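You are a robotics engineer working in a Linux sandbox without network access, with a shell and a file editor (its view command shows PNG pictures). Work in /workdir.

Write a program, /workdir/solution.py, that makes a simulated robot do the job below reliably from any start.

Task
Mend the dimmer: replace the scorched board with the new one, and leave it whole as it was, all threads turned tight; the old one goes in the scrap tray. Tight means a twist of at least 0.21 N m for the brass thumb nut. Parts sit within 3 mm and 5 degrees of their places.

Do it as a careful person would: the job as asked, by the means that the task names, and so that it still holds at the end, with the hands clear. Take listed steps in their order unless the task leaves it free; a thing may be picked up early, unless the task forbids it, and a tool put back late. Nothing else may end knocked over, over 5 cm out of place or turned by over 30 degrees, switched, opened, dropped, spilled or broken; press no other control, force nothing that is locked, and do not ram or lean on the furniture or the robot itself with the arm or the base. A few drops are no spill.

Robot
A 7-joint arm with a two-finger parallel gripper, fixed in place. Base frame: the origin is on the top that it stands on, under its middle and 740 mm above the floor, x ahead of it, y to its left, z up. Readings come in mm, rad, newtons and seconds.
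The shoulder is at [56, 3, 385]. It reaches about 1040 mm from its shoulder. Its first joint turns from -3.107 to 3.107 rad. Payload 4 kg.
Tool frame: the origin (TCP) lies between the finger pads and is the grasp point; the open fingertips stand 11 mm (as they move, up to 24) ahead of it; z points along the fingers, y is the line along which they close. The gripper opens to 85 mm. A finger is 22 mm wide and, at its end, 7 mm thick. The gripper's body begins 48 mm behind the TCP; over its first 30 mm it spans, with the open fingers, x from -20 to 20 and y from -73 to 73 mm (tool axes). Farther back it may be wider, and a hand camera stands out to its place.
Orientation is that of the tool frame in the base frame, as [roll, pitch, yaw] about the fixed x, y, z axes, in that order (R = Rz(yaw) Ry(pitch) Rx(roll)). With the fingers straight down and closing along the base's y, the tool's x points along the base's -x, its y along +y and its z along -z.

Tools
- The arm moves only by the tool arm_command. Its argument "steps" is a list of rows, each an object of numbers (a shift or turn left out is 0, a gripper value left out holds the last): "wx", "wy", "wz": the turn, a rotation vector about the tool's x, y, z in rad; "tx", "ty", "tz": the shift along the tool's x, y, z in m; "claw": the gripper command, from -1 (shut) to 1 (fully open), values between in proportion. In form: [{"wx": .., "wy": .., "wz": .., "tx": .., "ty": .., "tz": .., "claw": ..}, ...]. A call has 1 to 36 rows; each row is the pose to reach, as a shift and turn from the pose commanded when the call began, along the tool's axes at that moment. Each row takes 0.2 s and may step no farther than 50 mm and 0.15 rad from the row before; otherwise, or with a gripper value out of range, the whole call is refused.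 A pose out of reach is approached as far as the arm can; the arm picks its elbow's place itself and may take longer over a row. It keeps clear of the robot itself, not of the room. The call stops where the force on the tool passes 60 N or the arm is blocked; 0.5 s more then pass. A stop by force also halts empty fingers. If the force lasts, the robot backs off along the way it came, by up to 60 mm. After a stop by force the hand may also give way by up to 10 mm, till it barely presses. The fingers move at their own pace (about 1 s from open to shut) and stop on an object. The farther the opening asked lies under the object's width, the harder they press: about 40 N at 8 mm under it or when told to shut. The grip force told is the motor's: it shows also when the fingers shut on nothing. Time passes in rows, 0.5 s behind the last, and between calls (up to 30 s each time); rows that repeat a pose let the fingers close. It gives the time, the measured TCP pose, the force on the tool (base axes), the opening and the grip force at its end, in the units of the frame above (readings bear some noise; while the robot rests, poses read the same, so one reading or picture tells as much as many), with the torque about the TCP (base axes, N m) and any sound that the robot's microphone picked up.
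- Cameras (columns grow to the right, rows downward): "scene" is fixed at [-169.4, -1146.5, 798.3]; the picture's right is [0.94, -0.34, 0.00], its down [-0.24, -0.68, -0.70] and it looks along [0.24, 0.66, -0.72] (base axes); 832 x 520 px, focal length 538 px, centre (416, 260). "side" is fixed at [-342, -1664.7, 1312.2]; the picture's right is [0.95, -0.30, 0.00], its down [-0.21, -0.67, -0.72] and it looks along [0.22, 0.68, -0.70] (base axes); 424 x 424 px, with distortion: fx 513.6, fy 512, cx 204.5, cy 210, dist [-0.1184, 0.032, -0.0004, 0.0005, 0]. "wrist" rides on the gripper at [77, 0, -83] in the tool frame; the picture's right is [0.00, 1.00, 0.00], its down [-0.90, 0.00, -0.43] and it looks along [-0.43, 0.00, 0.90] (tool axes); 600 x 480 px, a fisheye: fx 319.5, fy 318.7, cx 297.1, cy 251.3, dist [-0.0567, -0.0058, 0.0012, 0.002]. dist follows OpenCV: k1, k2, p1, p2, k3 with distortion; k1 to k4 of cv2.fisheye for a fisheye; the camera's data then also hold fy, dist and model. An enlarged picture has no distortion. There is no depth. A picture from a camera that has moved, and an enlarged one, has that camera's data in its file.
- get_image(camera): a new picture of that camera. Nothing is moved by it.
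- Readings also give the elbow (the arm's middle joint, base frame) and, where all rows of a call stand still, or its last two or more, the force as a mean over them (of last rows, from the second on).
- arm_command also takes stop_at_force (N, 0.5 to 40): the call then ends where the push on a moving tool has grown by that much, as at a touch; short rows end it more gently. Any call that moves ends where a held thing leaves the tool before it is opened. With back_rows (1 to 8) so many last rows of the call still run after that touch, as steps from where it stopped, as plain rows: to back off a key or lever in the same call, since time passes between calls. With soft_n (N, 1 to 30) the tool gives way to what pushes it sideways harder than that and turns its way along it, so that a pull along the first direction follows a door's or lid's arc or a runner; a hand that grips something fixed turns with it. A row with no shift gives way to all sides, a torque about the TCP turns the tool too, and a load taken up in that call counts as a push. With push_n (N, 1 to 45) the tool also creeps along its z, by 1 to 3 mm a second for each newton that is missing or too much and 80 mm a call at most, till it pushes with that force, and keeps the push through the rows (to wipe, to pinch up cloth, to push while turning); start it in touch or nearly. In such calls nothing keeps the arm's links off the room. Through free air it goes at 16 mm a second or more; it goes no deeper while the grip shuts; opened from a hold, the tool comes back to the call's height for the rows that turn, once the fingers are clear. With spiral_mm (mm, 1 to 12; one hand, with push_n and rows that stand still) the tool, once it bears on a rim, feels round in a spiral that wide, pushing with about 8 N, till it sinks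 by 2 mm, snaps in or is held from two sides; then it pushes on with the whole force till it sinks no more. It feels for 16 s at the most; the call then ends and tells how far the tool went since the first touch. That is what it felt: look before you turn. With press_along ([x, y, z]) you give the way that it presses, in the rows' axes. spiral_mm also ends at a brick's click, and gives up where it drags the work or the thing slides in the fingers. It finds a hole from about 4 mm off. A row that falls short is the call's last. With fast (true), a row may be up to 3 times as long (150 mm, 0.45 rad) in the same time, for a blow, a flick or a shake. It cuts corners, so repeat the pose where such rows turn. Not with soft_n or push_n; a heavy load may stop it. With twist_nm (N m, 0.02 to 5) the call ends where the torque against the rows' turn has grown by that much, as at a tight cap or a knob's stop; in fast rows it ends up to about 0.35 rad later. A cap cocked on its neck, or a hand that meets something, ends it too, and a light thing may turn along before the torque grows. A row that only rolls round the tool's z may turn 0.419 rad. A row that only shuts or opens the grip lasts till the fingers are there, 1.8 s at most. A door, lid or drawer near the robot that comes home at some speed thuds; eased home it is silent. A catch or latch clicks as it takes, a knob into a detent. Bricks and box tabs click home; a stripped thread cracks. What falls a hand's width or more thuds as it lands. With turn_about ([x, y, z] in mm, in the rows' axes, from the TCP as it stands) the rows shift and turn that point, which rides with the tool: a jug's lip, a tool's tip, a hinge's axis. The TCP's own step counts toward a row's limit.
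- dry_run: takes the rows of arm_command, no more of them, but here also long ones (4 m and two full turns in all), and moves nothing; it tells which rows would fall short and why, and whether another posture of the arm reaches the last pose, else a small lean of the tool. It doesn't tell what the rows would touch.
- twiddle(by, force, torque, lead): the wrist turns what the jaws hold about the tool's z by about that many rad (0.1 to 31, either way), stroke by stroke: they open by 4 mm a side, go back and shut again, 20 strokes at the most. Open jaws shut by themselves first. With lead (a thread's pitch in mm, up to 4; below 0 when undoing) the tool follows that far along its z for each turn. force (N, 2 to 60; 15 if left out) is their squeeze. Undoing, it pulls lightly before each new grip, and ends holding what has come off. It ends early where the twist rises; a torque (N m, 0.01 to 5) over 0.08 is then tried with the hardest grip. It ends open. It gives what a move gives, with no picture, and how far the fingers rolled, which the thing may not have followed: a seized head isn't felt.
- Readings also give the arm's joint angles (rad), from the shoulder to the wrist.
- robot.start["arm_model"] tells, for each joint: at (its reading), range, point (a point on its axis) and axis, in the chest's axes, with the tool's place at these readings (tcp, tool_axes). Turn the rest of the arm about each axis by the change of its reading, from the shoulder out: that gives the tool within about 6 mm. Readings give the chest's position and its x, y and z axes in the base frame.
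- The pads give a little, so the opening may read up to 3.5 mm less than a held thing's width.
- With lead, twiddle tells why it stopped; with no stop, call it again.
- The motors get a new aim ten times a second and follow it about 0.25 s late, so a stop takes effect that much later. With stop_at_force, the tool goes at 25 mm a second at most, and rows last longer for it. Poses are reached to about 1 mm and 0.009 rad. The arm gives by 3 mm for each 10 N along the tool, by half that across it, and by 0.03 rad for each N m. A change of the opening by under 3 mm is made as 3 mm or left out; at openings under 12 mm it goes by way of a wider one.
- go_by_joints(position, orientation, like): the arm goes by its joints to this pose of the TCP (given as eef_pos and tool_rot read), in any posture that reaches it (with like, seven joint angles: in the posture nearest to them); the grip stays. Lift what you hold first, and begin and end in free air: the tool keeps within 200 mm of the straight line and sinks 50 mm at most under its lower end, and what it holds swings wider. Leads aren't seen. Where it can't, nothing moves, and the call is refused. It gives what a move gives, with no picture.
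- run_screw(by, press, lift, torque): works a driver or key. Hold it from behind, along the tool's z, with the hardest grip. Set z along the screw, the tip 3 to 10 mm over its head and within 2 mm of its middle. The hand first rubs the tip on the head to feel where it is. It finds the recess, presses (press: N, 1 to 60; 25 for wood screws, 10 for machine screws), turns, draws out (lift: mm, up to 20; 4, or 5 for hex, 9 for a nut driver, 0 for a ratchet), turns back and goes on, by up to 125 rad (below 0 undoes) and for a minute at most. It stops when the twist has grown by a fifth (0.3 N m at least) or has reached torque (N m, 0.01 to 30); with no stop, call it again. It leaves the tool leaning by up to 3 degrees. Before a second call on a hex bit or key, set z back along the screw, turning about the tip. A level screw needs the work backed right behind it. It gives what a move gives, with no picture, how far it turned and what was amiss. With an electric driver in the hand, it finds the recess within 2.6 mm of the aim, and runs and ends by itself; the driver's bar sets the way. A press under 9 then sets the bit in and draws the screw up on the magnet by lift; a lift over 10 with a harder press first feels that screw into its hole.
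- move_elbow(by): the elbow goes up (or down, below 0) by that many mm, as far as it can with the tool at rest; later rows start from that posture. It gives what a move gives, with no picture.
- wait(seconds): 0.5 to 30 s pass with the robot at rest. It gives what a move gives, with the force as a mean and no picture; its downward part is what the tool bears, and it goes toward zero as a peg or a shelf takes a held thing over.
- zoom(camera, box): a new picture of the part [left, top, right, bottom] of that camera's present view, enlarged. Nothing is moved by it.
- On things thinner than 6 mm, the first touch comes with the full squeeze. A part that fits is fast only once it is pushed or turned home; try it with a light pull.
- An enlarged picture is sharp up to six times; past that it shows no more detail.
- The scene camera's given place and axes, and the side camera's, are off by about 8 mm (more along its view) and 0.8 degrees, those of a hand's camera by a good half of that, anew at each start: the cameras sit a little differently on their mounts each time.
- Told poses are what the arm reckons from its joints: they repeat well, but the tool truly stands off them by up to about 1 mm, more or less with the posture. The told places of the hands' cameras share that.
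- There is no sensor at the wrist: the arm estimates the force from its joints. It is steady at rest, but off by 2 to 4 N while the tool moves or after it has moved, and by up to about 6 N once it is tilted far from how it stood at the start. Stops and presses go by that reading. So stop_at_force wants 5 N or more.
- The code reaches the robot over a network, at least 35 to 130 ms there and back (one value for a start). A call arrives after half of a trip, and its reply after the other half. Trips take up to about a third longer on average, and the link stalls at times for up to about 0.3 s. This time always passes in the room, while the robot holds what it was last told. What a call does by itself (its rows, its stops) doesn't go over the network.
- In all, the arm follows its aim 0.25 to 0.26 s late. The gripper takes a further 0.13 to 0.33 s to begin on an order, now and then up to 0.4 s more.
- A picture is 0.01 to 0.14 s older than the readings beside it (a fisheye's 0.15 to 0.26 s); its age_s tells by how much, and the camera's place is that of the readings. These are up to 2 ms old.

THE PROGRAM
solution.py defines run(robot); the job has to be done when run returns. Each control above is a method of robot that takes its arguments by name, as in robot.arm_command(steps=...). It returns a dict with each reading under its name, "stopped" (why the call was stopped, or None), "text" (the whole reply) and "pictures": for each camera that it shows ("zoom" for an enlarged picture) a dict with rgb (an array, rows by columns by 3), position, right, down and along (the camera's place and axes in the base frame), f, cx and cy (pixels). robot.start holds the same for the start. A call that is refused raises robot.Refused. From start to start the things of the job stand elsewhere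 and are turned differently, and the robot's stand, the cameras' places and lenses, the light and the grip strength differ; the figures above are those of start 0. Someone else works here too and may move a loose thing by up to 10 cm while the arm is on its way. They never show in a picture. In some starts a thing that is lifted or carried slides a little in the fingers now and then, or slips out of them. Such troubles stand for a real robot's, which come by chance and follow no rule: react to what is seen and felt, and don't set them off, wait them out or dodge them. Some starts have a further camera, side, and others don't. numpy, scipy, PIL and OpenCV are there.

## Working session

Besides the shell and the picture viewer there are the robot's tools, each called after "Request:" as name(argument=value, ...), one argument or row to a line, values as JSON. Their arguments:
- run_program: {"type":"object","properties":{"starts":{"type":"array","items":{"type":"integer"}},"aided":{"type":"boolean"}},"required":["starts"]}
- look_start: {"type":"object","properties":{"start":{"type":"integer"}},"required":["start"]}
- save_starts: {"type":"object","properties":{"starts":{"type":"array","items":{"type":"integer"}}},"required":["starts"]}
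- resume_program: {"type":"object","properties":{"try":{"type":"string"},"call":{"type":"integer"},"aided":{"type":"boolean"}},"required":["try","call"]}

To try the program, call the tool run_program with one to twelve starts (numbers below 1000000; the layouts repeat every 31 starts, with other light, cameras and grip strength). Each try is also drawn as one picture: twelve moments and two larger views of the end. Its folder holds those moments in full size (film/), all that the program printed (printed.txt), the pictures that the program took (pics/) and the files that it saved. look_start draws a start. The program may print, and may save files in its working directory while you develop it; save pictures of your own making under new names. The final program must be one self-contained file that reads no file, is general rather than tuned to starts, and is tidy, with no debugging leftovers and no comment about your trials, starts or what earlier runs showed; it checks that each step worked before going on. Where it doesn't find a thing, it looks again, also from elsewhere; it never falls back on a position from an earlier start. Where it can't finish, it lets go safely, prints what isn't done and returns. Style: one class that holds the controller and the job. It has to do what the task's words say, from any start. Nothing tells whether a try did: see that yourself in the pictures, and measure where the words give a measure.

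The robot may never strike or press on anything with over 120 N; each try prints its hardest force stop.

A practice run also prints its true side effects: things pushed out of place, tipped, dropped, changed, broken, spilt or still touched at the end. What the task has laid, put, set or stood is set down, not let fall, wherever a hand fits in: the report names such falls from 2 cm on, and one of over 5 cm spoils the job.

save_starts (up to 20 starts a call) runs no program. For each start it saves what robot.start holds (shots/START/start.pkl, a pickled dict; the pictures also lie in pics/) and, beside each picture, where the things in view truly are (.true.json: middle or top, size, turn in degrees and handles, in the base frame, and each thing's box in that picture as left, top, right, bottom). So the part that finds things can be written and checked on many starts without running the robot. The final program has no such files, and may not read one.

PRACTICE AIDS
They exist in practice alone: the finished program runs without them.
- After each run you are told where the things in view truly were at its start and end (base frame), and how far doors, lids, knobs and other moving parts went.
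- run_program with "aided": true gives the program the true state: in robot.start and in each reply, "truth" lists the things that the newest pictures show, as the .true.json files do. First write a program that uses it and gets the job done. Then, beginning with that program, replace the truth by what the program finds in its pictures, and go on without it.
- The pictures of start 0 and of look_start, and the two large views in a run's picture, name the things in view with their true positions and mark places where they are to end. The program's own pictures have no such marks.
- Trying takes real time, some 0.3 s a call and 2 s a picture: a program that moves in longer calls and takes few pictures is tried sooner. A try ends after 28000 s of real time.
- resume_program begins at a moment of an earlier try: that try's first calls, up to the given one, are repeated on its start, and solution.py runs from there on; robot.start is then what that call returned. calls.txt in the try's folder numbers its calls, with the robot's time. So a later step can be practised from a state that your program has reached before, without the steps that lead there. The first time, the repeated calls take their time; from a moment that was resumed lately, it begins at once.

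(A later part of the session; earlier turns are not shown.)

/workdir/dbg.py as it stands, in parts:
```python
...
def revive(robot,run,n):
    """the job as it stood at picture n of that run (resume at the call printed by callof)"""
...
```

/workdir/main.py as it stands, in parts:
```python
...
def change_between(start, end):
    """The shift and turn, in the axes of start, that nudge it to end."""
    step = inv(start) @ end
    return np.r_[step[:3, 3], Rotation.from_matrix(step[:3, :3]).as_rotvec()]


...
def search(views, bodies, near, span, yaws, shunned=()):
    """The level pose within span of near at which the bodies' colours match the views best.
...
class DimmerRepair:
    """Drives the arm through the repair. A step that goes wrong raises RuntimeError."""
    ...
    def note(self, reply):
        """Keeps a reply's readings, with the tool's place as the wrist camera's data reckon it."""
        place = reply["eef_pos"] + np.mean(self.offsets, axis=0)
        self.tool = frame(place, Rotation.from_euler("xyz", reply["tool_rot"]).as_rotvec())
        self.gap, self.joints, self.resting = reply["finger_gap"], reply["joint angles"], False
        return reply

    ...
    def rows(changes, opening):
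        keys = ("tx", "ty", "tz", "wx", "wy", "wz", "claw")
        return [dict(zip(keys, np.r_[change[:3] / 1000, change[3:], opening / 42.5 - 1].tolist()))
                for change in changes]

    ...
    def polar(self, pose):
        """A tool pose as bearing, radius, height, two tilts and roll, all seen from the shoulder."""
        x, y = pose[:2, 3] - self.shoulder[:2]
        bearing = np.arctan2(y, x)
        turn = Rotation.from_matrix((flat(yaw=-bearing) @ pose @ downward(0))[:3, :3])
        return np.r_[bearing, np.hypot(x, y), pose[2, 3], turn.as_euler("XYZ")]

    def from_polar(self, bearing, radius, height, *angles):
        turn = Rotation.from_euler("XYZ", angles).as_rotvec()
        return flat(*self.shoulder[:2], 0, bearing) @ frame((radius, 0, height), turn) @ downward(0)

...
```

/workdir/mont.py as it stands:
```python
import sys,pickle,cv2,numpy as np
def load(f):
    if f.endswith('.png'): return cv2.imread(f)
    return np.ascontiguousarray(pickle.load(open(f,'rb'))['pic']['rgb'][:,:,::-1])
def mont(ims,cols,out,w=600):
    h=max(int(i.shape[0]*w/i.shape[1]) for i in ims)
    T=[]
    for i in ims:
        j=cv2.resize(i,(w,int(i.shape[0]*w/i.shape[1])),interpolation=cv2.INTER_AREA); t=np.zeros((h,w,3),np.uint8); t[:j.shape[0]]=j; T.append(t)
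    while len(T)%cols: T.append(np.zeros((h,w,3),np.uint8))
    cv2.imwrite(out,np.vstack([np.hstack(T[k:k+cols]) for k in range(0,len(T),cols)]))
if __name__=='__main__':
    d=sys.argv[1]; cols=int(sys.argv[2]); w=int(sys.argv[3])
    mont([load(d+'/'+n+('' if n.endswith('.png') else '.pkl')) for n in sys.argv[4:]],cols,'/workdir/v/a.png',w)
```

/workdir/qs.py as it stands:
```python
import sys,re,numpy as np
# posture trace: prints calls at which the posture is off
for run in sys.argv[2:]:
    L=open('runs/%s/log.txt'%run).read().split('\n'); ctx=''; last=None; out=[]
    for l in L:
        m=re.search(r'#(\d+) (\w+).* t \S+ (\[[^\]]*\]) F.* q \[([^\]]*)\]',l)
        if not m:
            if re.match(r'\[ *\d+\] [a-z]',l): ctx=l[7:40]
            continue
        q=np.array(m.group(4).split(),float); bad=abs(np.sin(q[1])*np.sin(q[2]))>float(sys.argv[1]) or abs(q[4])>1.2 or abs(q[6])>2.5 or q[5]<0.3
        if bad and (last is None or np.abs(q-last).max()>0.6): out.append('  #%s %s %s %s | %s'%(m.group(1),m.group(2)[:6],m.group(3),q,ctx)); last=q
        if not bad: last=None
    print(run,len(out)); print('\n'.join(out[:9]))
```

View /workdir/runs/023_start8/film.png

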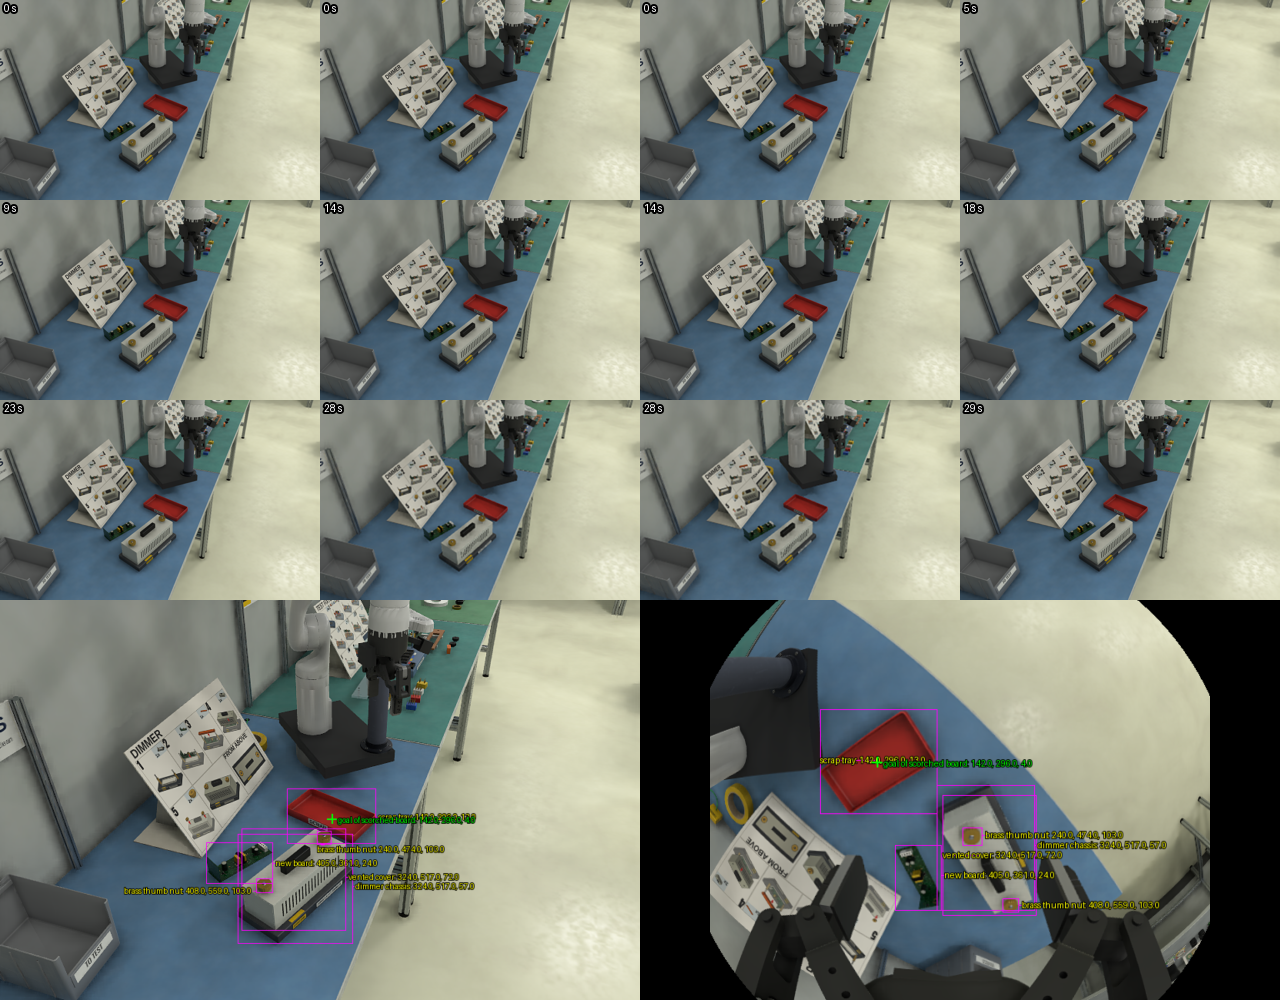

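```bash
cd /workdir; ls shots/*/pics/000_side.png | wc -l; python - <<'E'
import cv2,glob,json,numpy as np
from mont import mont
ims=[]
for s in range(40):
    f=f'shots/{s}/pics/000_side.png'
    im=cv2.imread(f) if glob.glob(f) else None
    if im is not None and s%31 in (2,8,10,11,28,0,12,13,24,9,4,5): 
        cv2.putText(im,str(s),(10,30),0,1,(0,255,255),2); ims.append(im)
mont(ims[:6],3,'v/a.png',520)
E
```

```text
40
```

View /workdir/v/a.png

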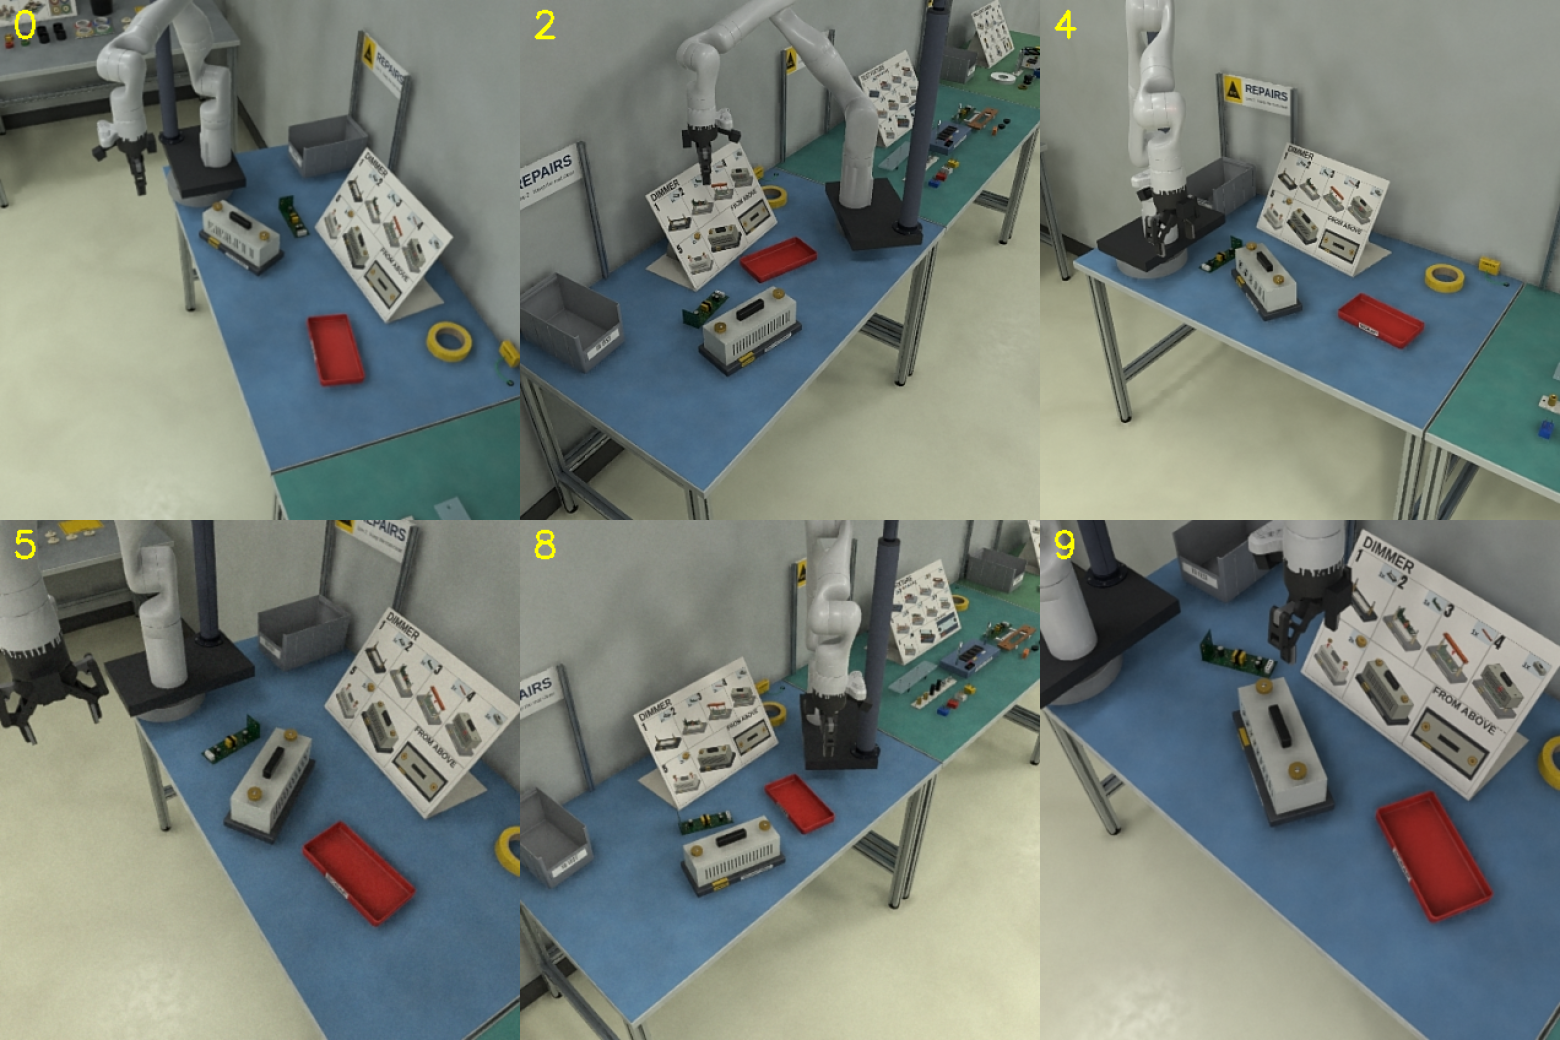

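```bash
cd /workdir; cat > solution.py <<'E'
import sys; sys.path.insert(0,'/workdir')
import main as M, numpy as np
from main import *
np.set_printoptions(suppress=True,precision=2,linewidth=200)
def run(robot):
    j=DimmerRepair(robot)
    def rep(tag,r):
        j.note(r); ex=[x[:110] for x in r['text'].split('\n') if x.startswith(('stopped','out of'))]
        print(tag,np.array(r['eef_pos']).round(),np.array(r['joint angles']),np.array(r['elbow']).round(),ex); j.aim=j.tool
    def go(tag,b,r,z,roll=None):
        p=j.polar(j.aim); q=p.copy(); q[:3]=b,r,z
        if roll is not None: q[5]=roll
        n=int(max(abs(q[0]-p[0])*max(r,330),abs(q[1]-p[1]),abs(q[2]-p[2]),abs(q[5]-p[5]+q[0]-p[0])*330)/35)+1
        poses=[j.from_polar(*(p+(q-p)*(k+1)/n)) for k in range(n)]
        rep(tag,robot.arm_command(steps=j.rows([change_between(j.aim,x) for x in poses[:36]],85)))
    print(j.polar(j.aim),robot.start['elbow'])
    p=j.polar(j.aim)
    go('in',p[0],p[1]-40,p[2]); go('out',p[0],p[1],p[2])
    go('tang',1.1,p[1],p[2]); go('roll',1.1,450,360,0)
    for z,r in((360,450),(200,450),(130,600),(360,600),(360,300),(130,300)):
        go('pre',1.1,r,z); rep('elbow',robot.move_elbow(by=150))
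        for b in(1.3,1.45,1.6,1.75): go('b%.2f'%b,b,r,z)
        go('in',1.75,r-30,z+30)
        go('back',1.1,r,z)
    for k in('go_by_joints',):
        T=j.from_polar(1.65,600,200,0,0,0)
        try: rep(k,robot.go_by_joints(position=T[:3,3].tolist(),orientation=Rotation.from_matrix(T[:3,:3]).as_euler('xyz').tolist(),like=[1.3,0.8,-0.4,1.4,0.3,0.9,0]))
        except robot.Refused as e: print(e)
E
```

```text
(no output)
```

Request:
run_program(
  starts=[8],
  aided=true,
)

```text
start 8: the program ran to its end; ended at 81 s after 53 calls; force stops 0; side effects: none; picture: runs/024_start8/film.png
truly, at the start (base frame, mm): dimmer chassis middle [324.0, 517.0, 57.0], turned -153.0 degrees; new board middle [405.0, 361.0, 24.0], turned -162.0 degrees; vented cover middle [324.0, 517.0, 72.0], turned -153.0 degrees; brass thumb nut middle [408.0, 559.0, 103.0], turned -153.0 degrees; brass thumb nut middle [240.0, 474.0, 103.0], turned -153.0 degrees; scrap top [142.0, 296.0, 4.0], turned 120.0 degrees; scrap tray middle [142.0, 296.0, 13.0], turned 120.0 degrees
truly, at the end (base frame, mm): dimmer chassis middle [324.0, 517.0, 57.0], turned -153.0 degrees; new board middle [405.0, 361.0, 24.0], turned -162.0 degrees; vented cover middle [324.0, 517.0, 72.0], turned -153.0 degrees; brass thumb nut middle [408.0, 559.0, 103.0], turned -153.0 degrees; brass thumb nut middle [240.0, 474.0, 103.0], turned -153.0 degrees; scrap top [142.0, 296.0, 4.0], turned 120.0 degrees; scrap tray middle [142.0, 296.0, 13.0], turned 120.0 degrees

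in [-43. 560. 159.] [ 1.58  0.89 -0.33  1.36  0.34  0.94 -0.24] [ 62. 326. 651.] []
back [332. 534. 129.] [ 1.    0.98 -0.2   1.23  0.22  0.95 -0.14] [253. 291. 620.] []
pre [330. 534. 361.] [ 1.01  0.75 -0.23  0.9   0.17  1.49 -0.09] [217. 240. 692.] []
elbow [330. 534. 361.] [ 1.01  0.76 -0.23  0.9   0.17  1.5  -0.09] [217. 241. 692.] ['out of reach, approached as far as the arm can: row 1']
b1.30 [220. 578. 360.] [ 1.2   0.76 -0.27  0.9   0.21  1.5  -0.11] [171. 268. 690.] []
b1.45 [132. 594. 361.] [ 1.33  0.76 -0.3   0.9   0.23  1.5  -0.12] [134. 280. 690.] []
b1.60 [ 42. 599. 361.] [ 1.47  0.77 -0.34  0.9   0.24  1.51 -0.13] [ 95. 289. 689.] []
b1.75 [-48. 590. 359.] [ 1.61  0.78 -0.36  0.89  0.27  1.51 -0.14] [ 54. 293. 686.] []
in [-43. 560. 390.] [ 1.59  0.68 -0.38  0.97  0.25  1.52 -0.14] [ 61. 263. 713.] []
back [332. 534. 360.] [ 1.01  0.76 -0.22  0.9   0.16  1.49 -0.08] [217. 241. 692.] []
pre [196. 267. 360.] [ 0.83  0.04 -0.28  1.97  0.02  1.12 -0.03] [ 76.   9. 805.] []
elbow [196. 267. 360.] [ 0.83  0.04 -0.28  1.97  0.02  1.12 -0.03] [ 76.   9. 805.] ['out of reach, approached as far as the arm can: row 1']
b1.30 [139. 288. 359.] [ 0.94  0.05 -0.39  1.97  0.04  1.12 -0.04] [ 76.  11. 805.] []
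b1.45 [ 96. 297. 361.] [ 1.02  0.05 -0.47  1.97  0.05  1.12 -0.05] [ 75.  13. 805.] []
b1.60 [ 50. 299. 360.] [ 1.09  0.06 -0.55  1.97  0.05  1.12 -0.06] [ 75.  15. 805.] []
b1.75 [  6. 295. 360.] [ 1.17  0.06 -0.62  1.97  0.06  1.12 -0.06] [ 75.  18. 805.] []
in [ 12. 265. 390.] [ 1.12 -0.07 -0.59  1.97 -0.03  1.22  0.05] [ 52. -32. 804.] []
back [196. 266. 360.] [ 0.81  0.04 -0.31  1.98  0.03  1.12 -0.03] [ 75.   7. 805.] []
pre [194. 266. 130.] [ 1.03  0.55 -0.11  2.34  0.29  0.26 -0.3 ] [178. 187. 743.] []
elbow [195. 267. 131.] [ 1.03  0.55 -0.11  2.34  0.29  0.26 -0.3 ] [177. 186. 744.] ['out of reach, approached as far as the arm can: row 1']
b1.30 [140. 288. 130.] [ 1.23  0.56 -0.12  2.34  0.33  0.26 -0.34] [140. 206. 743.] []
b1.45 [ 95. 298. 130.] [ 1.37  0.56 -0.13  2.34  0.35  0.26 -0.36] [110. 216. 743.] []
b1.60 [ 50. 299. 131.] [ 1.51  0.55 -0.15  2.34  0.37  0.27 -0.38] [ 80. 220. 743.] []
b1.75 [  6. 294. 130.] [ 1.65  0.56 -0.15  2.34  0.39  0.26 -0.41] [ 48. 222. 742.] []
in [ 11. 266. 160.] [ 1.48  0.46 -0.38  2.4   0.55  0.35 -0.58] [ 83. 181. 764.] []
back [194. 267. 129.] [ 0.95  0.56 -0.21  2.33  0.47  0.27 -0.48] [194. 180. 741.] []
go_by_joints [ 12. 598. 199.] [ 1.49  0.9  -0.33  1.18  0.29  1.11 -0.18] [ 92. 327. 648.] []
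```

```bash
cd /workdir; head -24 runs/024_start8/printed.txt
```

```text
[  1.49 451.79 363.4   -0.     0.     1.65] [85.9, 153.0, 776.0]
in [ 94. 450. 363.] [ 1.44  0.38 -0.08  1.53  0.03  1.24  1.62] [ 86. 153. 776.] ["stopped in row 1: the arm was blocked (arm near the robot's body); the commanded pose is now the measured one"]
out [ 94. 450. 363.] [ 1.44  0.38 -0.08  1.53  0.03  1.24  1.62] [ 86. 153. 776.] []
tang [264. 402. 364.] [ 1.14  0.38  0.07  1.53 -0.03  1.24  1.68] [129. 138. 776.] []
roll [264. 400. 360.] [ 1.37  0.38  0.39  1.55 -0.16  1.24  0.16] [ 98. 155. 774.] []
pre [263. 400. 360.] [ 1.37  0.38  0.39  1.55 -0.16  1.24  0.16] [ 98. 155. 774.] []
elbow [263. 400. 360.] [ 1.37  0.38  0.39  1.55 -0.16  1.24  0.16] [ 98. 155. 774.] ['out of reach, approached as far as the arm can: row 1']
b1.30 [179. 433. 360.] [ 1.42  0.37  0.16  1.55 -0.06  1.23  0.06] [ 89. 151. 776.] []
b1.45 [179. 433. 360.] [ 1.41  0.37  0.16  1.55 -0.06  1.23  0.06] [ 90. 151. 776.] ["stopped in row 1: the arm was blocked (arm near the robot's body); the commanded pose is now the measured one"]
b1.60 [158. 438. 360.] [ 1.42  0.37  0.1   1.55 -0.04  1.23  0.04] [ 88. 151. 777.] ["stopped in row 2: the arm was blocked (arm near the robot's body); the commanded pose is now the measured one"]
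b1.75 [159. 438. 360.] [ 1.42  0.37  0.11  1.55 -0.04  1.23  0.04] [ 88. 151. 777.] ["stopped in row 1: the arm was blocked (arm near the robot's body); the commanded pose is now the measured one"]
in [  2. 418. 387.] [ 1.33  0.34 -0.53  1.56  0.18  1.29 -0.17] [ 99. 132. 782.] ["stopped in row 5: the arm was blocked (arm near the robot's body); the commanded pose is now the measured one"]
back [264. 401. 360.] [ 0.9   0.4  -0.3   1.53  0.13  1.23 -0.11] [165. 122. 774.] []
pre [264. 401. 200.] [ 0.93  0.61 -0.25  1.78  0.21  0.79 -0.2 ] [206. 188. 732.] []
elbow [264. 401. 200.] [ 0.93  0.6  -0.25  1.78  0.21  0.78 -0.2 ] [206. 187. 732.] ['out of reach, approached as far as the arm can: row 1']
b1.30 [179. 433. 200.] [ 1.1   0.61 -0.3   1.78  0.26  0.79 -0.23] [173. 211. 731.] []
b1.45 [113. 446. 200.] [ 1.23  0.61 -0.34  1.78  0.29  0.79 -0.26] [147. 225. 730.] []
b1.60 [ 47. 449. 200.] [ 1.35  0.62 -0.38  1.78  0.32  0.79 -0.28] [118. 236. 728.] []
b1.75 [-21. 443. 201.] [ 1.48  0.63 -0.41  1.78  0.35  0.81 -0.31] [ 89. 243. 727.] []
in [-16. 412. 230.] [ 1.44  0.53 -0.45  1.85  0.31  0.82 -0.29] [ 93. 206. 750.] []
back [263. 401. 201.] [ 0.93  0.6  -0.25  1.79  0.21  0.78 -0.19] [205. 187. 733.] []
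pre [332. 534. 130.] [ 0.99  0.98 -0.22  1.23  0.23  0.96 -0.14] [255. 289. 620.] []
elbow [332. 534. 131.] [ 0.99  0.98 -0.22  1.24  0.23  0.95 -0.15] [254. 289. 622.] ['out of reach, approached as far as the arm can: row 1']
b1.30 [221. 577. 130.] [ 1.18  0.98 -0.25  1.23  0.27  0.95 -0.18] [197. 321. 620.] []
```

```bash
cd /workdir; cat runs/023_start12/printed.txt | cut -c1-200 | head; python qs.py 0.4 023_start12; grep -n "!!" runs/023_start12/log.txt | head -5 | cut -c1-200; python - <<'E'
import re
L=open('/workdir/runs/023_start12/log.txt').read().split('\n')
i=next(i for i,l in enumerate(L) if '!!' in l)
for l in L[:i+1][-150:]:
    m=re.search(r'#(\d+) (\w+) (\d+).* t \S+ (\[[^\]]*\]) F.* q \[([^\]]*)\](.*)',l)
    if m: print(m.group(1),m.group(2)[:5],m.group(3),m.group(4),re.sub(r'\s+',' ',m.group(5)),m.group(6)[:100])
    elif re.match(r'\[ *\d+\] [a-z]',l): print(l[7:60])
E
```

```text
Trouble: the arm was stopped on its way (it fell short).
Trouble: the arm was stopped on its way (it fell short).
Trouble: the arm was stopped on its way (it fell short).
Trouble: the arm was stopped on its way (it fell short).
Trouble: the arm was stopped on its way (it fell short).
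Trouble: the arm was stopped on its way (it fell short).
Not done: put the first nut in; put the second nut in
023_start12 44
  #62 arm_co [310.0, 217.4, 176.1] [ 1.41  0.61  0.97  2.22 -0.81  0.72 -1.45] | take_stance first nut 1
  #75 arm_co [311.1, 218.1, 122.8] [ 1.29  0.74  0.83  2.25 -1.05  0.61 -1.24] | take_stance first nut 1
  #77 arm_co [311.3, 217.7, 124.0] [ 1.29  0.73  0.83  2.25 -1.04  0.61 -1.25] | take_stance first nut 1
  #79 arm_co [311.0, 217.8, 126.1] [ 1.3   0.73  0.83  2.26 -1.03  0.61 -1.26] | take_stance first nut 1
  #81 arm_co [310.7, 217.5, 125.9] [ 1.29  0.73  0.83  2.26 -1.03  0.61 -1.26] | take_stance first nut 1
  #83 arm_co [311.3, 217.2, 127.2] [ 1.3   0.72  0.84  2.25 -1.02  0.62 -1.26] | take_stance first nut 1
  #85 arm_co [311.2, 217.4, 127.9] [ 1.3   0.72  0.83  2.25 -1.02  0.61 -1.26] | take_stance first nut 1
  #87 arm_co [311.2, 217.4, 128.8] [ 1.3   0.72  0.84  2.25 -1.01  0.62 -1.28] | take_stance first nut 1
  #89 arm_co [311.7, 217.8, 129.4] [ 1.3   0.72  0.84  2.25 -1.01  0.62 -1.28] | take_stance first nut 1
651:[ 722] !! locate raised the arm was stopped on its way (it fell short)
652:[ 722] !! set_down raised the arm was stopped on its way (it fell short)
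653:[ 722] !! put_on raised the arm was stopped on its way (it fell short)
669:[ 730] !! locate raised the arm was stopped on its way (it fell short)
670:[ 730] !! set_down raised the arm was stopped on its way (it fell short)
324 arm_c 1 [656.5, 279.7, 27.4]  0.66 1.3 0.58 0.93 2.49 -1.06 -2.74  
325 arm_c 1 [656.2, 279.7, 27.1]  0.65 1.3 0.58 0.92 2.49 -1.07 -2.73  
328 arm_c 1 [656.6, 280.4, 32.1]  0.65 1.3 0.58 0.93 2.49 -1.08 -2.74  
329 arm_c 1 [656.5, 280.3, 31.8]  0.65 1.3 0.58 0.93 2.49 -1.08 -2.74  
set_down chassis
locate chassis
332 move_ 0 [656.3, 279.5, 32.2]  0.55 1.26 0.31 0.92 2.79 -1.01 -2.87  ['out of reach, approached as far as the arm can: row 1']
333 arm_c 20 [384.7, 72.6, 201.5]  1.03 0.63 1.18 2.2 2.33 -0.86 -2.83  
334 arm_c 2 [376.8, 66.3, 201.3]  1.05 0.65 1.23 2.22 2.3 -0.87 -2.84  
338 move_ 0 [376.7, 65.8, 200.8]  0.95 0.54 1.03 2.22 2.44 -0.75 -3.   ['out of reach, approached as far as the arm can: row 1']
339 arm_c 6 [396.3, 178.1, 170.7]  1.28 0.93 1.31 2.07 2.08 -1.09 -2.99  
342 arm_c 5 [396.2, 178.6, 146.1]  1.26 0.97 1.26 2.09 2.01 -1.05 -2.96  
343 arm_c 1 [396.7, 178.8, 146.6]  1.26 0.97 1.26 2.09 2.01 -1.05 -2.96  
344 arm_c 1 [396.6, 178.7, 146.5]  1.26 0.97 1.26 2.09 2.01 -1.05 -2.96  
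345 arm_c 1 [395.7, 179.4, 146.5]  1.27 0.97 1.26 2.09 2.01 -1.05 -2.96  
346 arm_c 1 [395.7, 179.4, 146.3]  1.27 0.97 1.26 2.09 2.01 -1.05 -2.96  
347 arm_c 20 [395.6, 179.1, 124.0]  1.24 1.01 1.21 2.1 1.95 -1.02 -2.93  ["stopped in row 20: the force on the tool changed by as much as was asked; the commanded pose now 
348 arm_c 3 [396.2, 178.0, 108.3]  1.24 1.03 1.18 2.11 1.9 -0.97 -2.91  ['the tool went since the first touch: [0.4, -0.9, -14.8]', 'stopped in row 3: it sank and bears ag
351 arm_c 1 [396.3, 178.1, 108.2]  1.24 1.03 1.18 2.11 1.9 -0.97 -2.91  
352 arm_c 2 [396.2, 178.3, 163.9]  1.3 0.93 1.29 2.09 2.07 -1.04 -3.01  
put_on cover
locate cover
355 move_ 0 [396.1, 178.1, 163.3]  1.27 0.87 1.21 2.09 2.12 -0.96 -3.06  ['out of reach, approached as far as the arm can: row 1']
356 arm_c 9 [430.9, 5.1, 262.3]  0.94 0.76 1.49 2. 2.32 -1.21 -2.43  
pick cover
360 arm_c 1 [430.8, 5.5, 262.2]  0.94 0.76 1.49 2. 2.32 -1.21 -2.43  
361 move_ 0 [431.0, 5.4, 262.3]  0.62 0.41 0.81 1.99 2.77 -0.9 -2.93  ['out of reach, approached as far as the arm can: row 1']
362 arm_c 5 [403.5, 9.8, 155.4]  0.61 0.64 0.81 2.2 2.34 -0.64 -2.52  
365 arm_c 1 [404.1, 10.5, 128.3]  0.55 0.69 0.73 2.21 2.23 -0.57 -2.44  
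366 arm_c 6 [403.9, 10.9, 100.1]  0.48 0.76 0.64 2.22 2.12 -0.5 -2.34  
367 arm_c 1 [404.0, 11.0, 100.3]  0.48 0.75 0.64 2.22 2.12 -0.5 -2.34  
368 arm_c 1 [403.9, 11.2, 100.1]  0.48 0.75 0.64 2.22 2.11 -0.49 -2.33  
371 arm_c 1 [404.4, 10.5, 104.7]  0.5 0.74 0.65 2.22 2.13 -0.51 -2.35  
372 arm_c 1 [404.3, 10.5, 104.5]  0.5 0.75 0.65 2.22 2.13 -0.51 -2.35  
set_down chassis
locate bar
375 move_ 0 [404.1, 10.6, 104.2]  0.34 0.69 0.43 2.21 2.36 -0.39 -2.57  ['out of reach, approached as far as the arm can: row 1']
376 arm_c 7 [351.1, 13.9, 258.4]  1.13 0.52 1.5 2.23 2.51 -0.98 -2.81  
380 move_ 0 [351.2, 13.7, 258.3]  1.06 0.38 1.32 2.23 2.65 -0.87 -3.   ['out of reach, approached as far as the arm can: row 1']
381 arm_c 8 [396.5, 179.7, 243.3]  1.38 0.99 1.64 1.99 2.14 -1.4 -2.98  
384 arm_c 20 [396.4, 179.5, 147.5]  1.32 1.13 1.46 2.09 1.91 -1.26 -2.88  
385 arm_c 1 [396.6, 179.8, 147.9]  1.32 1.13 1.46 2.09 1.91 -1.26 -2.88  
386 arm_c 1 [396.5, 179.7, 147.9]  1.32 1.13 1.46 2.09 1.91 -1.26 -2.88  
387 arm_c 20 [396.2, 179.4, 127.2]  1.31 1.17 1.41 2.1 1.86 -1.23 -2.85  ["stopped in row 19: the force on the tool changed by as much as was asked; the commanded pose now 
388 arm_c 3 [394.8, 177.9, 124.0]  1.3 1.16 1.39 2.11 1.85 -1.22 -2.84  ['the tool went since the first touch: [-1.3, -1.4, 0.0]', 'stopped in row 3: it sank and bears aga
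391 arm_c 1 [395.0, 177.8, 124.0]  1.3 1.16 1.39 2.11 1.85 -1.22 -2.84  
392 arm_c 2 [394.9, 177.4, 178.9]  1.34 1.06 1.51 2.08 1.99 -1.28 -2.91  
put_on first nut
locate first nut
395 move_ 0 [395.4, 178.3, 179.4]  1.28 0.85 1.25 2.08 2.15 -1.02 -3.06  ['out of reach, approached as far as the arm can: row 1']
396 arm_c 10 [563.6, 80.6, 109.2]  0.7 1.05 0.96 1.64 2.15 -1.01 -2.38  
pick first nut
400 arm_c 1 [563.4, 80.8, 109.4]  0.7 1.05 0.96 1.65 2.15 -1.01 -2.38  
401 move_ 0 [563.7, 80.8, 109.7]  0.37 0.86 0.35 1.63 2.74 -0.72 -2.82  ['out of reach, approached as far as the arm can: row 1']
402 arm_c 4 [567.4, 81.4, 81.7]  0.48 0.96 0.55 1.62 2.47 -0.76 -2.76  
405 arm_c 1 [567.5, 81.5, 54.5]  0.47 1.01 0.52 1.62 2.44 -0.71 -2.74  
406 arm_c 1 [567.1, 81.7, 54.6]  0.47 1.01 0.52 1.62 2.43 -0.71 -2.73  
407 arm_c 6 [567.3, 81.3, 26.5]  0.46 1.06 0.5 1.61 2.4 -0.67 -2.71  
408 arm_c 1 [567.4, 81.5, 27.0]  0.46 1.06 0.5 1.62 2.4 -0.67 -2.71  
409 arm_c 1 [567.3, 81.6, 27.0]  0.46 1.06 0.5 1.62 2.4 -0.67 -2.71  
412 arm_c 1 [567.2, 81.3, 32.4]  0.46 1.05 0.51 1.62 2.4 -0.67 -2.71  
413 arm_c 1 [567.2, 81.3, 32.1]  0.46 1.05 0.51 1.62 2.4 -0.68 -2.71  
set_down chassis
locate cover
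416 move_ 0 [567.3, 81.2, 32.3]  0.3 1.01 0.24 1.61 2.76 -0.57 -2.99  ['out of reach, approached as far as the arm can: row 1']
417 arm_c 13 [473.1, 254.9, 286.0]  1.21 1.39 2.07 1.58 1.78 -2.05 -3.06  ['out of reach, approached as far as the arm can: row 12 (row 12: joint 6, 7 at its end (1 is at th
418 move_ 0 [473.3, 254.6, 286.1]  1.21 1.39 2.06 1.58 1.78 -2.05 -3.06  ['out of reach, approached as far as the arm can: row 1']
419 arm_c 3 [472.5, 254.8, 285.7]  1.21 1.39 2.06 1.59 1.78 -2.05 -3.06  ['out of reach, approached as far as the arm can: row 2 (row 2: joint 6, 7 at its end (1 is at the 
420 move_ 0 [472.5, 254.8, 285.6]  1.21 1.39 2.06 1.59 1.78 -2.05 -3.06  ['out of reach, approached as far as the arm can: row 1']
421 arm_c 3 [470.5, 255.7, 286.9]  1.22 1.39 2.07 1.6 1.78 -2.05 -3.06  ['out of reach, approached as far as the arm can: row 2 (row 2: joint 6, 7 at its end (1 is at the 
```

```bash
cd /workdir; cat > flip.py <<'E'
import re,sys,glob,numpy as np
for f in sorted(sum((glob.glob('runs/%s/log.txt'%a) for a in sys.argv[1:]),[])):
    L=open(f).read().split('\n'); rows=[]; ctx=''
    for l in L:
        m=re.search(r'#(\d+) (\w+) (\d+).* t \S+ (\[[^\]]*\]) F.* q \[([^\]]*)\](.*)',l)
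        if m: rows.append((m.group(1),m.group(2)[:5],m.group(3),m.group(4),np.array(m.group(5).split(),float),ctx))
        elif re.match(r'\[ *\d+\] [a-z]',l): ctx=l[7:40]
    bad=[abs(r[4][4])>1.4 for r in rows]; print(f,sum(bad),len(bad))
    on=[i for i in range(1,len(rows)) if bad[i]!=bad[i-1]]
    for i in on[:4]:
        for r in rows[i-1:i+1]: print('   ',*r)
E
python flip.py '023_*' '018_*'
```

```text
runs/018_start0/log.txt 7 378
    414 arm_c 1 [332.7, -208.0, 55.5] [-0.15  0.93  0.71  2.23 -1.38  0.56 -1.16] pick first nut
    415 arm_c 6 [333.2, -208.9, 27.4] [-0.19  1.    0.65  2.22 -1.52  0.54 -1.05] pick first nut
    421 arm_c 1 [332.4, -207.5, 31.6] [-0.18  0.99  0.66  2.22 -1.48  0.54 -1.09] pick first nut
    424 move_ 0 [332.7, -207.6, 31.7] [-0.43  0.89  0.3   2.21 -1.3   0.24 -1.23] locate cover
runs/018_start1/log.txt 8 321
    138 arm_c 20 [257.9, -290.5, 151.1] [-0.56  0.59  0.56  2.17 -0.61  0.53  0.47] set_down bench
    139 arm_c 18 [225.1, -225.7, 82.0] [-0.43  0.81  0.7   2.43 -1.48  0.48 -0.7 ] set_down bench
    152 move_ 0 [225.7, -226.7, 81.0] [-0.61  0.74  0.43  2.41 -1.41  0.27 -0.81] locate cover
    153 arm_c 20 [342.7, -382.7, 285.5] [-0.54  0.55  0.61  1.6  -0.34  1.1   0.02] locate cover
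runs/018_start22/log.txt 6 234
    130 arm_c 20 [382.7, 34.8, 157.7] [ 0.39  0.51  0.39  2.25 -0.44  0.45  0.44] set_down bench
    131 arm_c 15 [333.7, 9.2, 81.5] [ 0.32  0.73  0.39  2.44 -1.54  0.25 -0.05] set_down bench
    140 arm_c 2 [334.7, 9.0, 82.2] [ 0.28  0.72  0.34  2.44 -1.54  0.22 -0.06] set_down bench
    143 arm_c 18 [435.2, 106.2, 285.3] [ 0.85  0.4   0.78  1.9  -0.33  0.98 -0.06] locate cover
runs/018_start3/log.txt 0 122
runs/018_start7/log.txt 0 441
runs/018_start9/log.txt 0 369
runs/023_start1/log.txt 0 383
runs/023_start10/log.txt 0 55
runs/023_start11/log.txt 0 249
runs/023_start12/log.txt 118 294
    306 move_ 0 [393.4, 172.0, 123.3] [ 0.16  0.65 -0.07  2.39  1.07 -0.33 -0.15] locate bar
    307 arm_c 17 [679.3, 293.7, 180.7] [ 0.66  1.18  0.75  0.72  2.45 -1.41 -2.8 ] locate bar
runs/023_start13/log.txt 0 359
runs/023_start2/log.txt 0 407
runs/023_start22/log.txt 0 167
runs/023_start3/log.txt 0 441
runs/023_start4/log.txt 0 144
runs/023_start5/log.txt 0 364
runs/023_start6/log.txt 0 354
runs/023_start8/log.txt 0 25
```

```bash
cd /workdir; cat > solution.py <<'E'
import sys; sys.path.insert(0,'/workdir')
import main as M, numpy as np
from main import *
np.set_printoptions(suppress=True,precision=2,linewidth=200)
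def run(robot):
    j=DimmerRepair(robot)
    def rep(tag,r):
        j.note(r); ex=[x[:110] for x in r['text'].split('\n') if x.startswith(('stopped','out of'))]
        print(tag,r['time'],np.array(r['eef_pos']).round(),np.array(r['joint angles']),np.array(r['elbow']).round(),ex); j.aim=j.tool
    def go(tag,b,r,z,roll=None,lean=0):
        p=j.polar(j.aim); q=p.copy(); q[:3]=b,r,z; q[4]=lean
        if roll is not None: q[5]=roll
        n=int(max(abs(q[0]-p[0])*max(r,330),abs(q[1]-p[1]),abs(q[2]-p[2]),abs(q[5]-p[5]+q[0]-p[0])*330,abs(q[4]-p[4])*330)/35)+1
        poses=[j.from_polar(*(p+(q-p)*(k+1)/n)) for k in range(n)]
        rep(tag,robot.arm_command(steps=j.rows([change_between(j.aim,x) for x in poses[:36]],85)))
    def gbj(tag,T,like):
        try: rep(tag,robot.go_by_joints(position=T[:3,3].tolist(),orientation=Rotation.from_matrix(T[:3,:3]).as_euler('xyz').tolist(),like=list(like)))
        except robot.Refused as e: print(tag,'REFUSED',e)
    q=np.array(j.joints)
    gbj('swivel',j.tool,q+[-.6,0,-.6,0,.25,0,-.1])
    go('in',1.49,330,380,0); go('out',1.49,500,380,0); go('in',1.6,400,380,1.5); go('roll',1.6,400,380,-1.5);go('roll',1.6,400,380,-2.3)
    go('back',0.8,450,380,0)
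    go('sing',0.8,461,325,0,-0.7)
    q=np.array(j.joints)
    gbj('flip',j.tool,[0.8,0.14,0,2.3,2.8,-0.05,-2.8])
    go('flipped',0.8,450,380,0)
    gbj('direct',j.tool,[0.8,0.4,0,1.5,0,1.2,0])
    go('sing',0.8,461,325,0,-0.7)
    gbj('unflip',j.tool,[0.8,0.14,0,2.3,0,0.05,0])
    go('normal',0.8,450,380,0)
E
```

```text
(no output)
```

Request:
run_program(
  starts=[8],
  aided=true,
)

```text
start 8: the program ran to its end; ended at 40 s after 14 calls; force stops 0; side effects: none; picture: runs/025_start8/film.png
truly, at the start (base frame, mm): dimmer chassis middle [324.0, 517.0, 57.0], turned -153.0 degrees; new board middle [405.0, 361.0, 24.0], turned -162.0 degrees; vented cover middle [324.0, 517.0, 72.0], turned -153.0 degrees; brass thumb nut middle [408.0, 559.0, 103.0], turned -153.0 degrees; brass thumb nut middle [240.0, 474.0, 103.0], turned -153.0 degrees; scrap top [142.0, 296.0, 4.0], turned 120.0 degrees; scrap tray middle [142.0, 296.0, 13.0], turned 120.0 degrees
truly, at the end (base frame, mm): dimmer chassis middle [324.0, 517.0, 57.0], turned -153.0 degrees; new board middle [405.0, 361.0, 24.0], turned -162.0 degrees; vented cover middle [324.0, 517.0, 72.0], turned -153.0 degrees; brass thumb nut middle [408.0, 559.0, 103.0], turned -153.0 degrees; brass thumb nut middle [240.0, 474.0, 103.0], turned -153.0 degrees; scrap top [142.0, 296.0, 4.0], turned 120.0 degrees; leaflet middle [409.0, 92.0, 133.0], turned -134.0 degrees; scrap tray middle [142.0, 296.0, 13.0], turned 120.0 degrees
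swivel 2.4 [ 95. 451. 364.] [ 1.03  0.47 -0.71  1.51  0.31  1.28  1.37] [163. 157. 761.] []
in 6.2 [ 86. 328. 380.] [ 1.07  0.11 -0.46  1.85  0.05  1.2  -0.05] [ 86.  34. 803.] []
out 7.9 [ 99. 498. 379.] [ 1.23  0.52 -0.43  1.3   0.21  1.37 -0.17] [134. 193. 751.] []
in 11.7 [ 48. 399. 381.] [ 0.97  0.36 -0.86  1.64  0.28  1.27  1.21] [146. 114. 781.] []
roll 17.4 [ 48. 399. 380.] [ 1.28  0.28 -0.42  1.65  0.12  1.24 -1.12] [ 98. 106. 790.] ["stopped in row 26: the arm was blocked (arm near the robot's body); the commanded pose is now the measured one"]
roll 18.3 [ 48. 399. 379.] [ 1.28  0.28 -0.41  1.65  0.12  1.24 -1.14] [ 98. 106. 790.] ["stopped in row 2: the arm was blocked (arm near the robot's body); the commanded pose is now the measured one"]
back 21.3 [372. 322. 380.] [ 0.6   0.38 -0.28  1.49  0.1   1.29 -0.09] [190.  82. 777.] []
sing 23.4 [381. 331. 325.] [ 0.75  0.14 -0.05  2.3   0.29  0.01 -0.28] [106.  36. 802.] []
flip 30.9 [381. 332. 326.] [ 0.76  0.14 -0.04  2.29  0.28  0.01 -0.28] [106.  37. 801.] []
flipped 33.0 [373. 321. 380.] [ 0.56  0.38 -0.34  1.5   0.13  1.28 -0.12] [193.  78. 776.] []
direct 34.5 [374. 322. 380.] [ 0.79  0.36 -0.02  1.5   0.01  1.28 -0.01] [168. 101. 779.] []
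sing 36.7 [381. 330. 325.] [ 0.78  0.14 -0.01  2.3   0.04  0.   -0.04] [104.  37. 802.] []
unflip 37.5 [382. 330. 325.] [ 0.77  0.14 -0.03  2.3   0.04  0.   -0.04] [106.  37. 801.] []
normal 39.5 [372. 322. 381.] [ 0.75  0.36 -0.06  1.5   0.02  1.28 -0.02] [170.  96. 779.] []
```

```bash
cd /workdir; python - <<'E'
s=open('solution.py').read()
i=s.index("    q=np.array(j.joints)\n    gbj('swivel'")
s=s[:i]+'''    rep('now',robot.wait(seconds=0.5))
    b=j.polar(j.aim)[0]
    go('up',b,600,330); go('high',b,450,380,0)
    import os
    if 1:
        go('sing',b,461,325,0,-0.7)
        go('sing2',b,461,325,0,-0.7)
        go('normal',b,450,380,0)
        gbj('toflip',j.tool,[b,0.4,0,1.5,3.0,-1.2,-3.0])
        gbj('direct',j.tool,[b,0.4,0,1.5,0,1.2,0])
'''
s=s.replace("j=DimmerRepair(robot)","import dbg; j=dbg.revive(robot,'023_start12',60); j.held=None")
open('solution.py','w').write(s)
E
```

```text
(no output)
```

Request:
resume_program(
  try="023_start12",
  call=307,
  aided=true,
)

```text
start 12: the program ran to its end; ended at 557 s after 10 calls; force stops 0; side effects: none; picture: runs/026_start12/film.png
truly, at the start (base frame, mm): dimmer chassis middle [396.0, 178.0, 57.0], turned -24.0 degrees; new board middle [181.0, 122.0, 24.0], turned 107.0 degrees; vented cover middle [396.0, 178.0, 72.0], turned -24.0 degrees; brass thumb nut middle [311.0, 217.0, 103.0], turned -24.0 degrees; brass thumb nut middle [482.0, 139.0, 103.0], turned -24.0 degrees; scrap top [722.0, 122.0, 4.0], turned 10.0 degrees; leaflet middle [374.0, 412.0, 133.0], turned -1.0 degrees; parts bin middle [-65.0, 456.0, 63.0], turned 3.0 degrees
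truly, at the end (base frame, mm): dimmer chassis middle [396.0, 178.0, 57.0], turned -24.0 degrees; new board middle [397.0, 178.0, 54.0], turned -24.0 degrees; orange retaining bar middle [657.0, 280.0, 6.0], turned 30.0 degrees; vented cover middle [404.0, 10.0, 48.0], turned -10.0 degrees; brass thumb nut middle [567.0, 81.0, 8.0], turned 16.0 degrees; brass thumb nut middle [225.0, 243.0, 8.0], turned -143.0 degrees; scorched board middle [722.0, 122.0, 28.0], turned 10.0 degrees; scrap top [722.0, 122.0, 4.0], turned 10.0 degrees; leaflet middle [374.0, 412.0, 133.0], turned -1.0 degrees
now 529.3 [679. 294. 181.] [ 0.66  1.18  0.75  0.72  2.45 -1.41 -2.81] [373. 233. 543.] []
up 530.9 [602. 257. 331.] [ 0.78  0.84  0.83  1.    2.57 -1.51 -2.73] [289. 217. 663.] []
high 532.5 [467. 193. 380.] [ 1.18  0.56  1.21  1.52  2.62 -1.42 -2.64] [156. 206. 739.] []
sing 535.2 [477. 197. 326.] [ 0.96  0.14  0.58  2.31  1.75 -0.09 -1.76] [101.  48. 801.] []
sing2 536.0 [477. 198. 326.] [ 0.94  0.14  0.55  2.31  1.68 -0.09 -1.68] [102.  47. 801.] []
normal 539.9 [466. 193. 380.] [ 1.17  0.54  1.18  1.53  2.64 -1.41 -2.67] [154. 201. 743.] []
toflip 542.9 [467. 192. 380.] [ 0.65  0.36  0.29  1.51  3.05 -1.28 -3.05] [183.  85. 778.] []
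direct 557.5 [468. 192. 379.] [ 0.43  0.36 -0.02  1.5   0.02  1.27 -0.01] [196.  56. 779.] []
```

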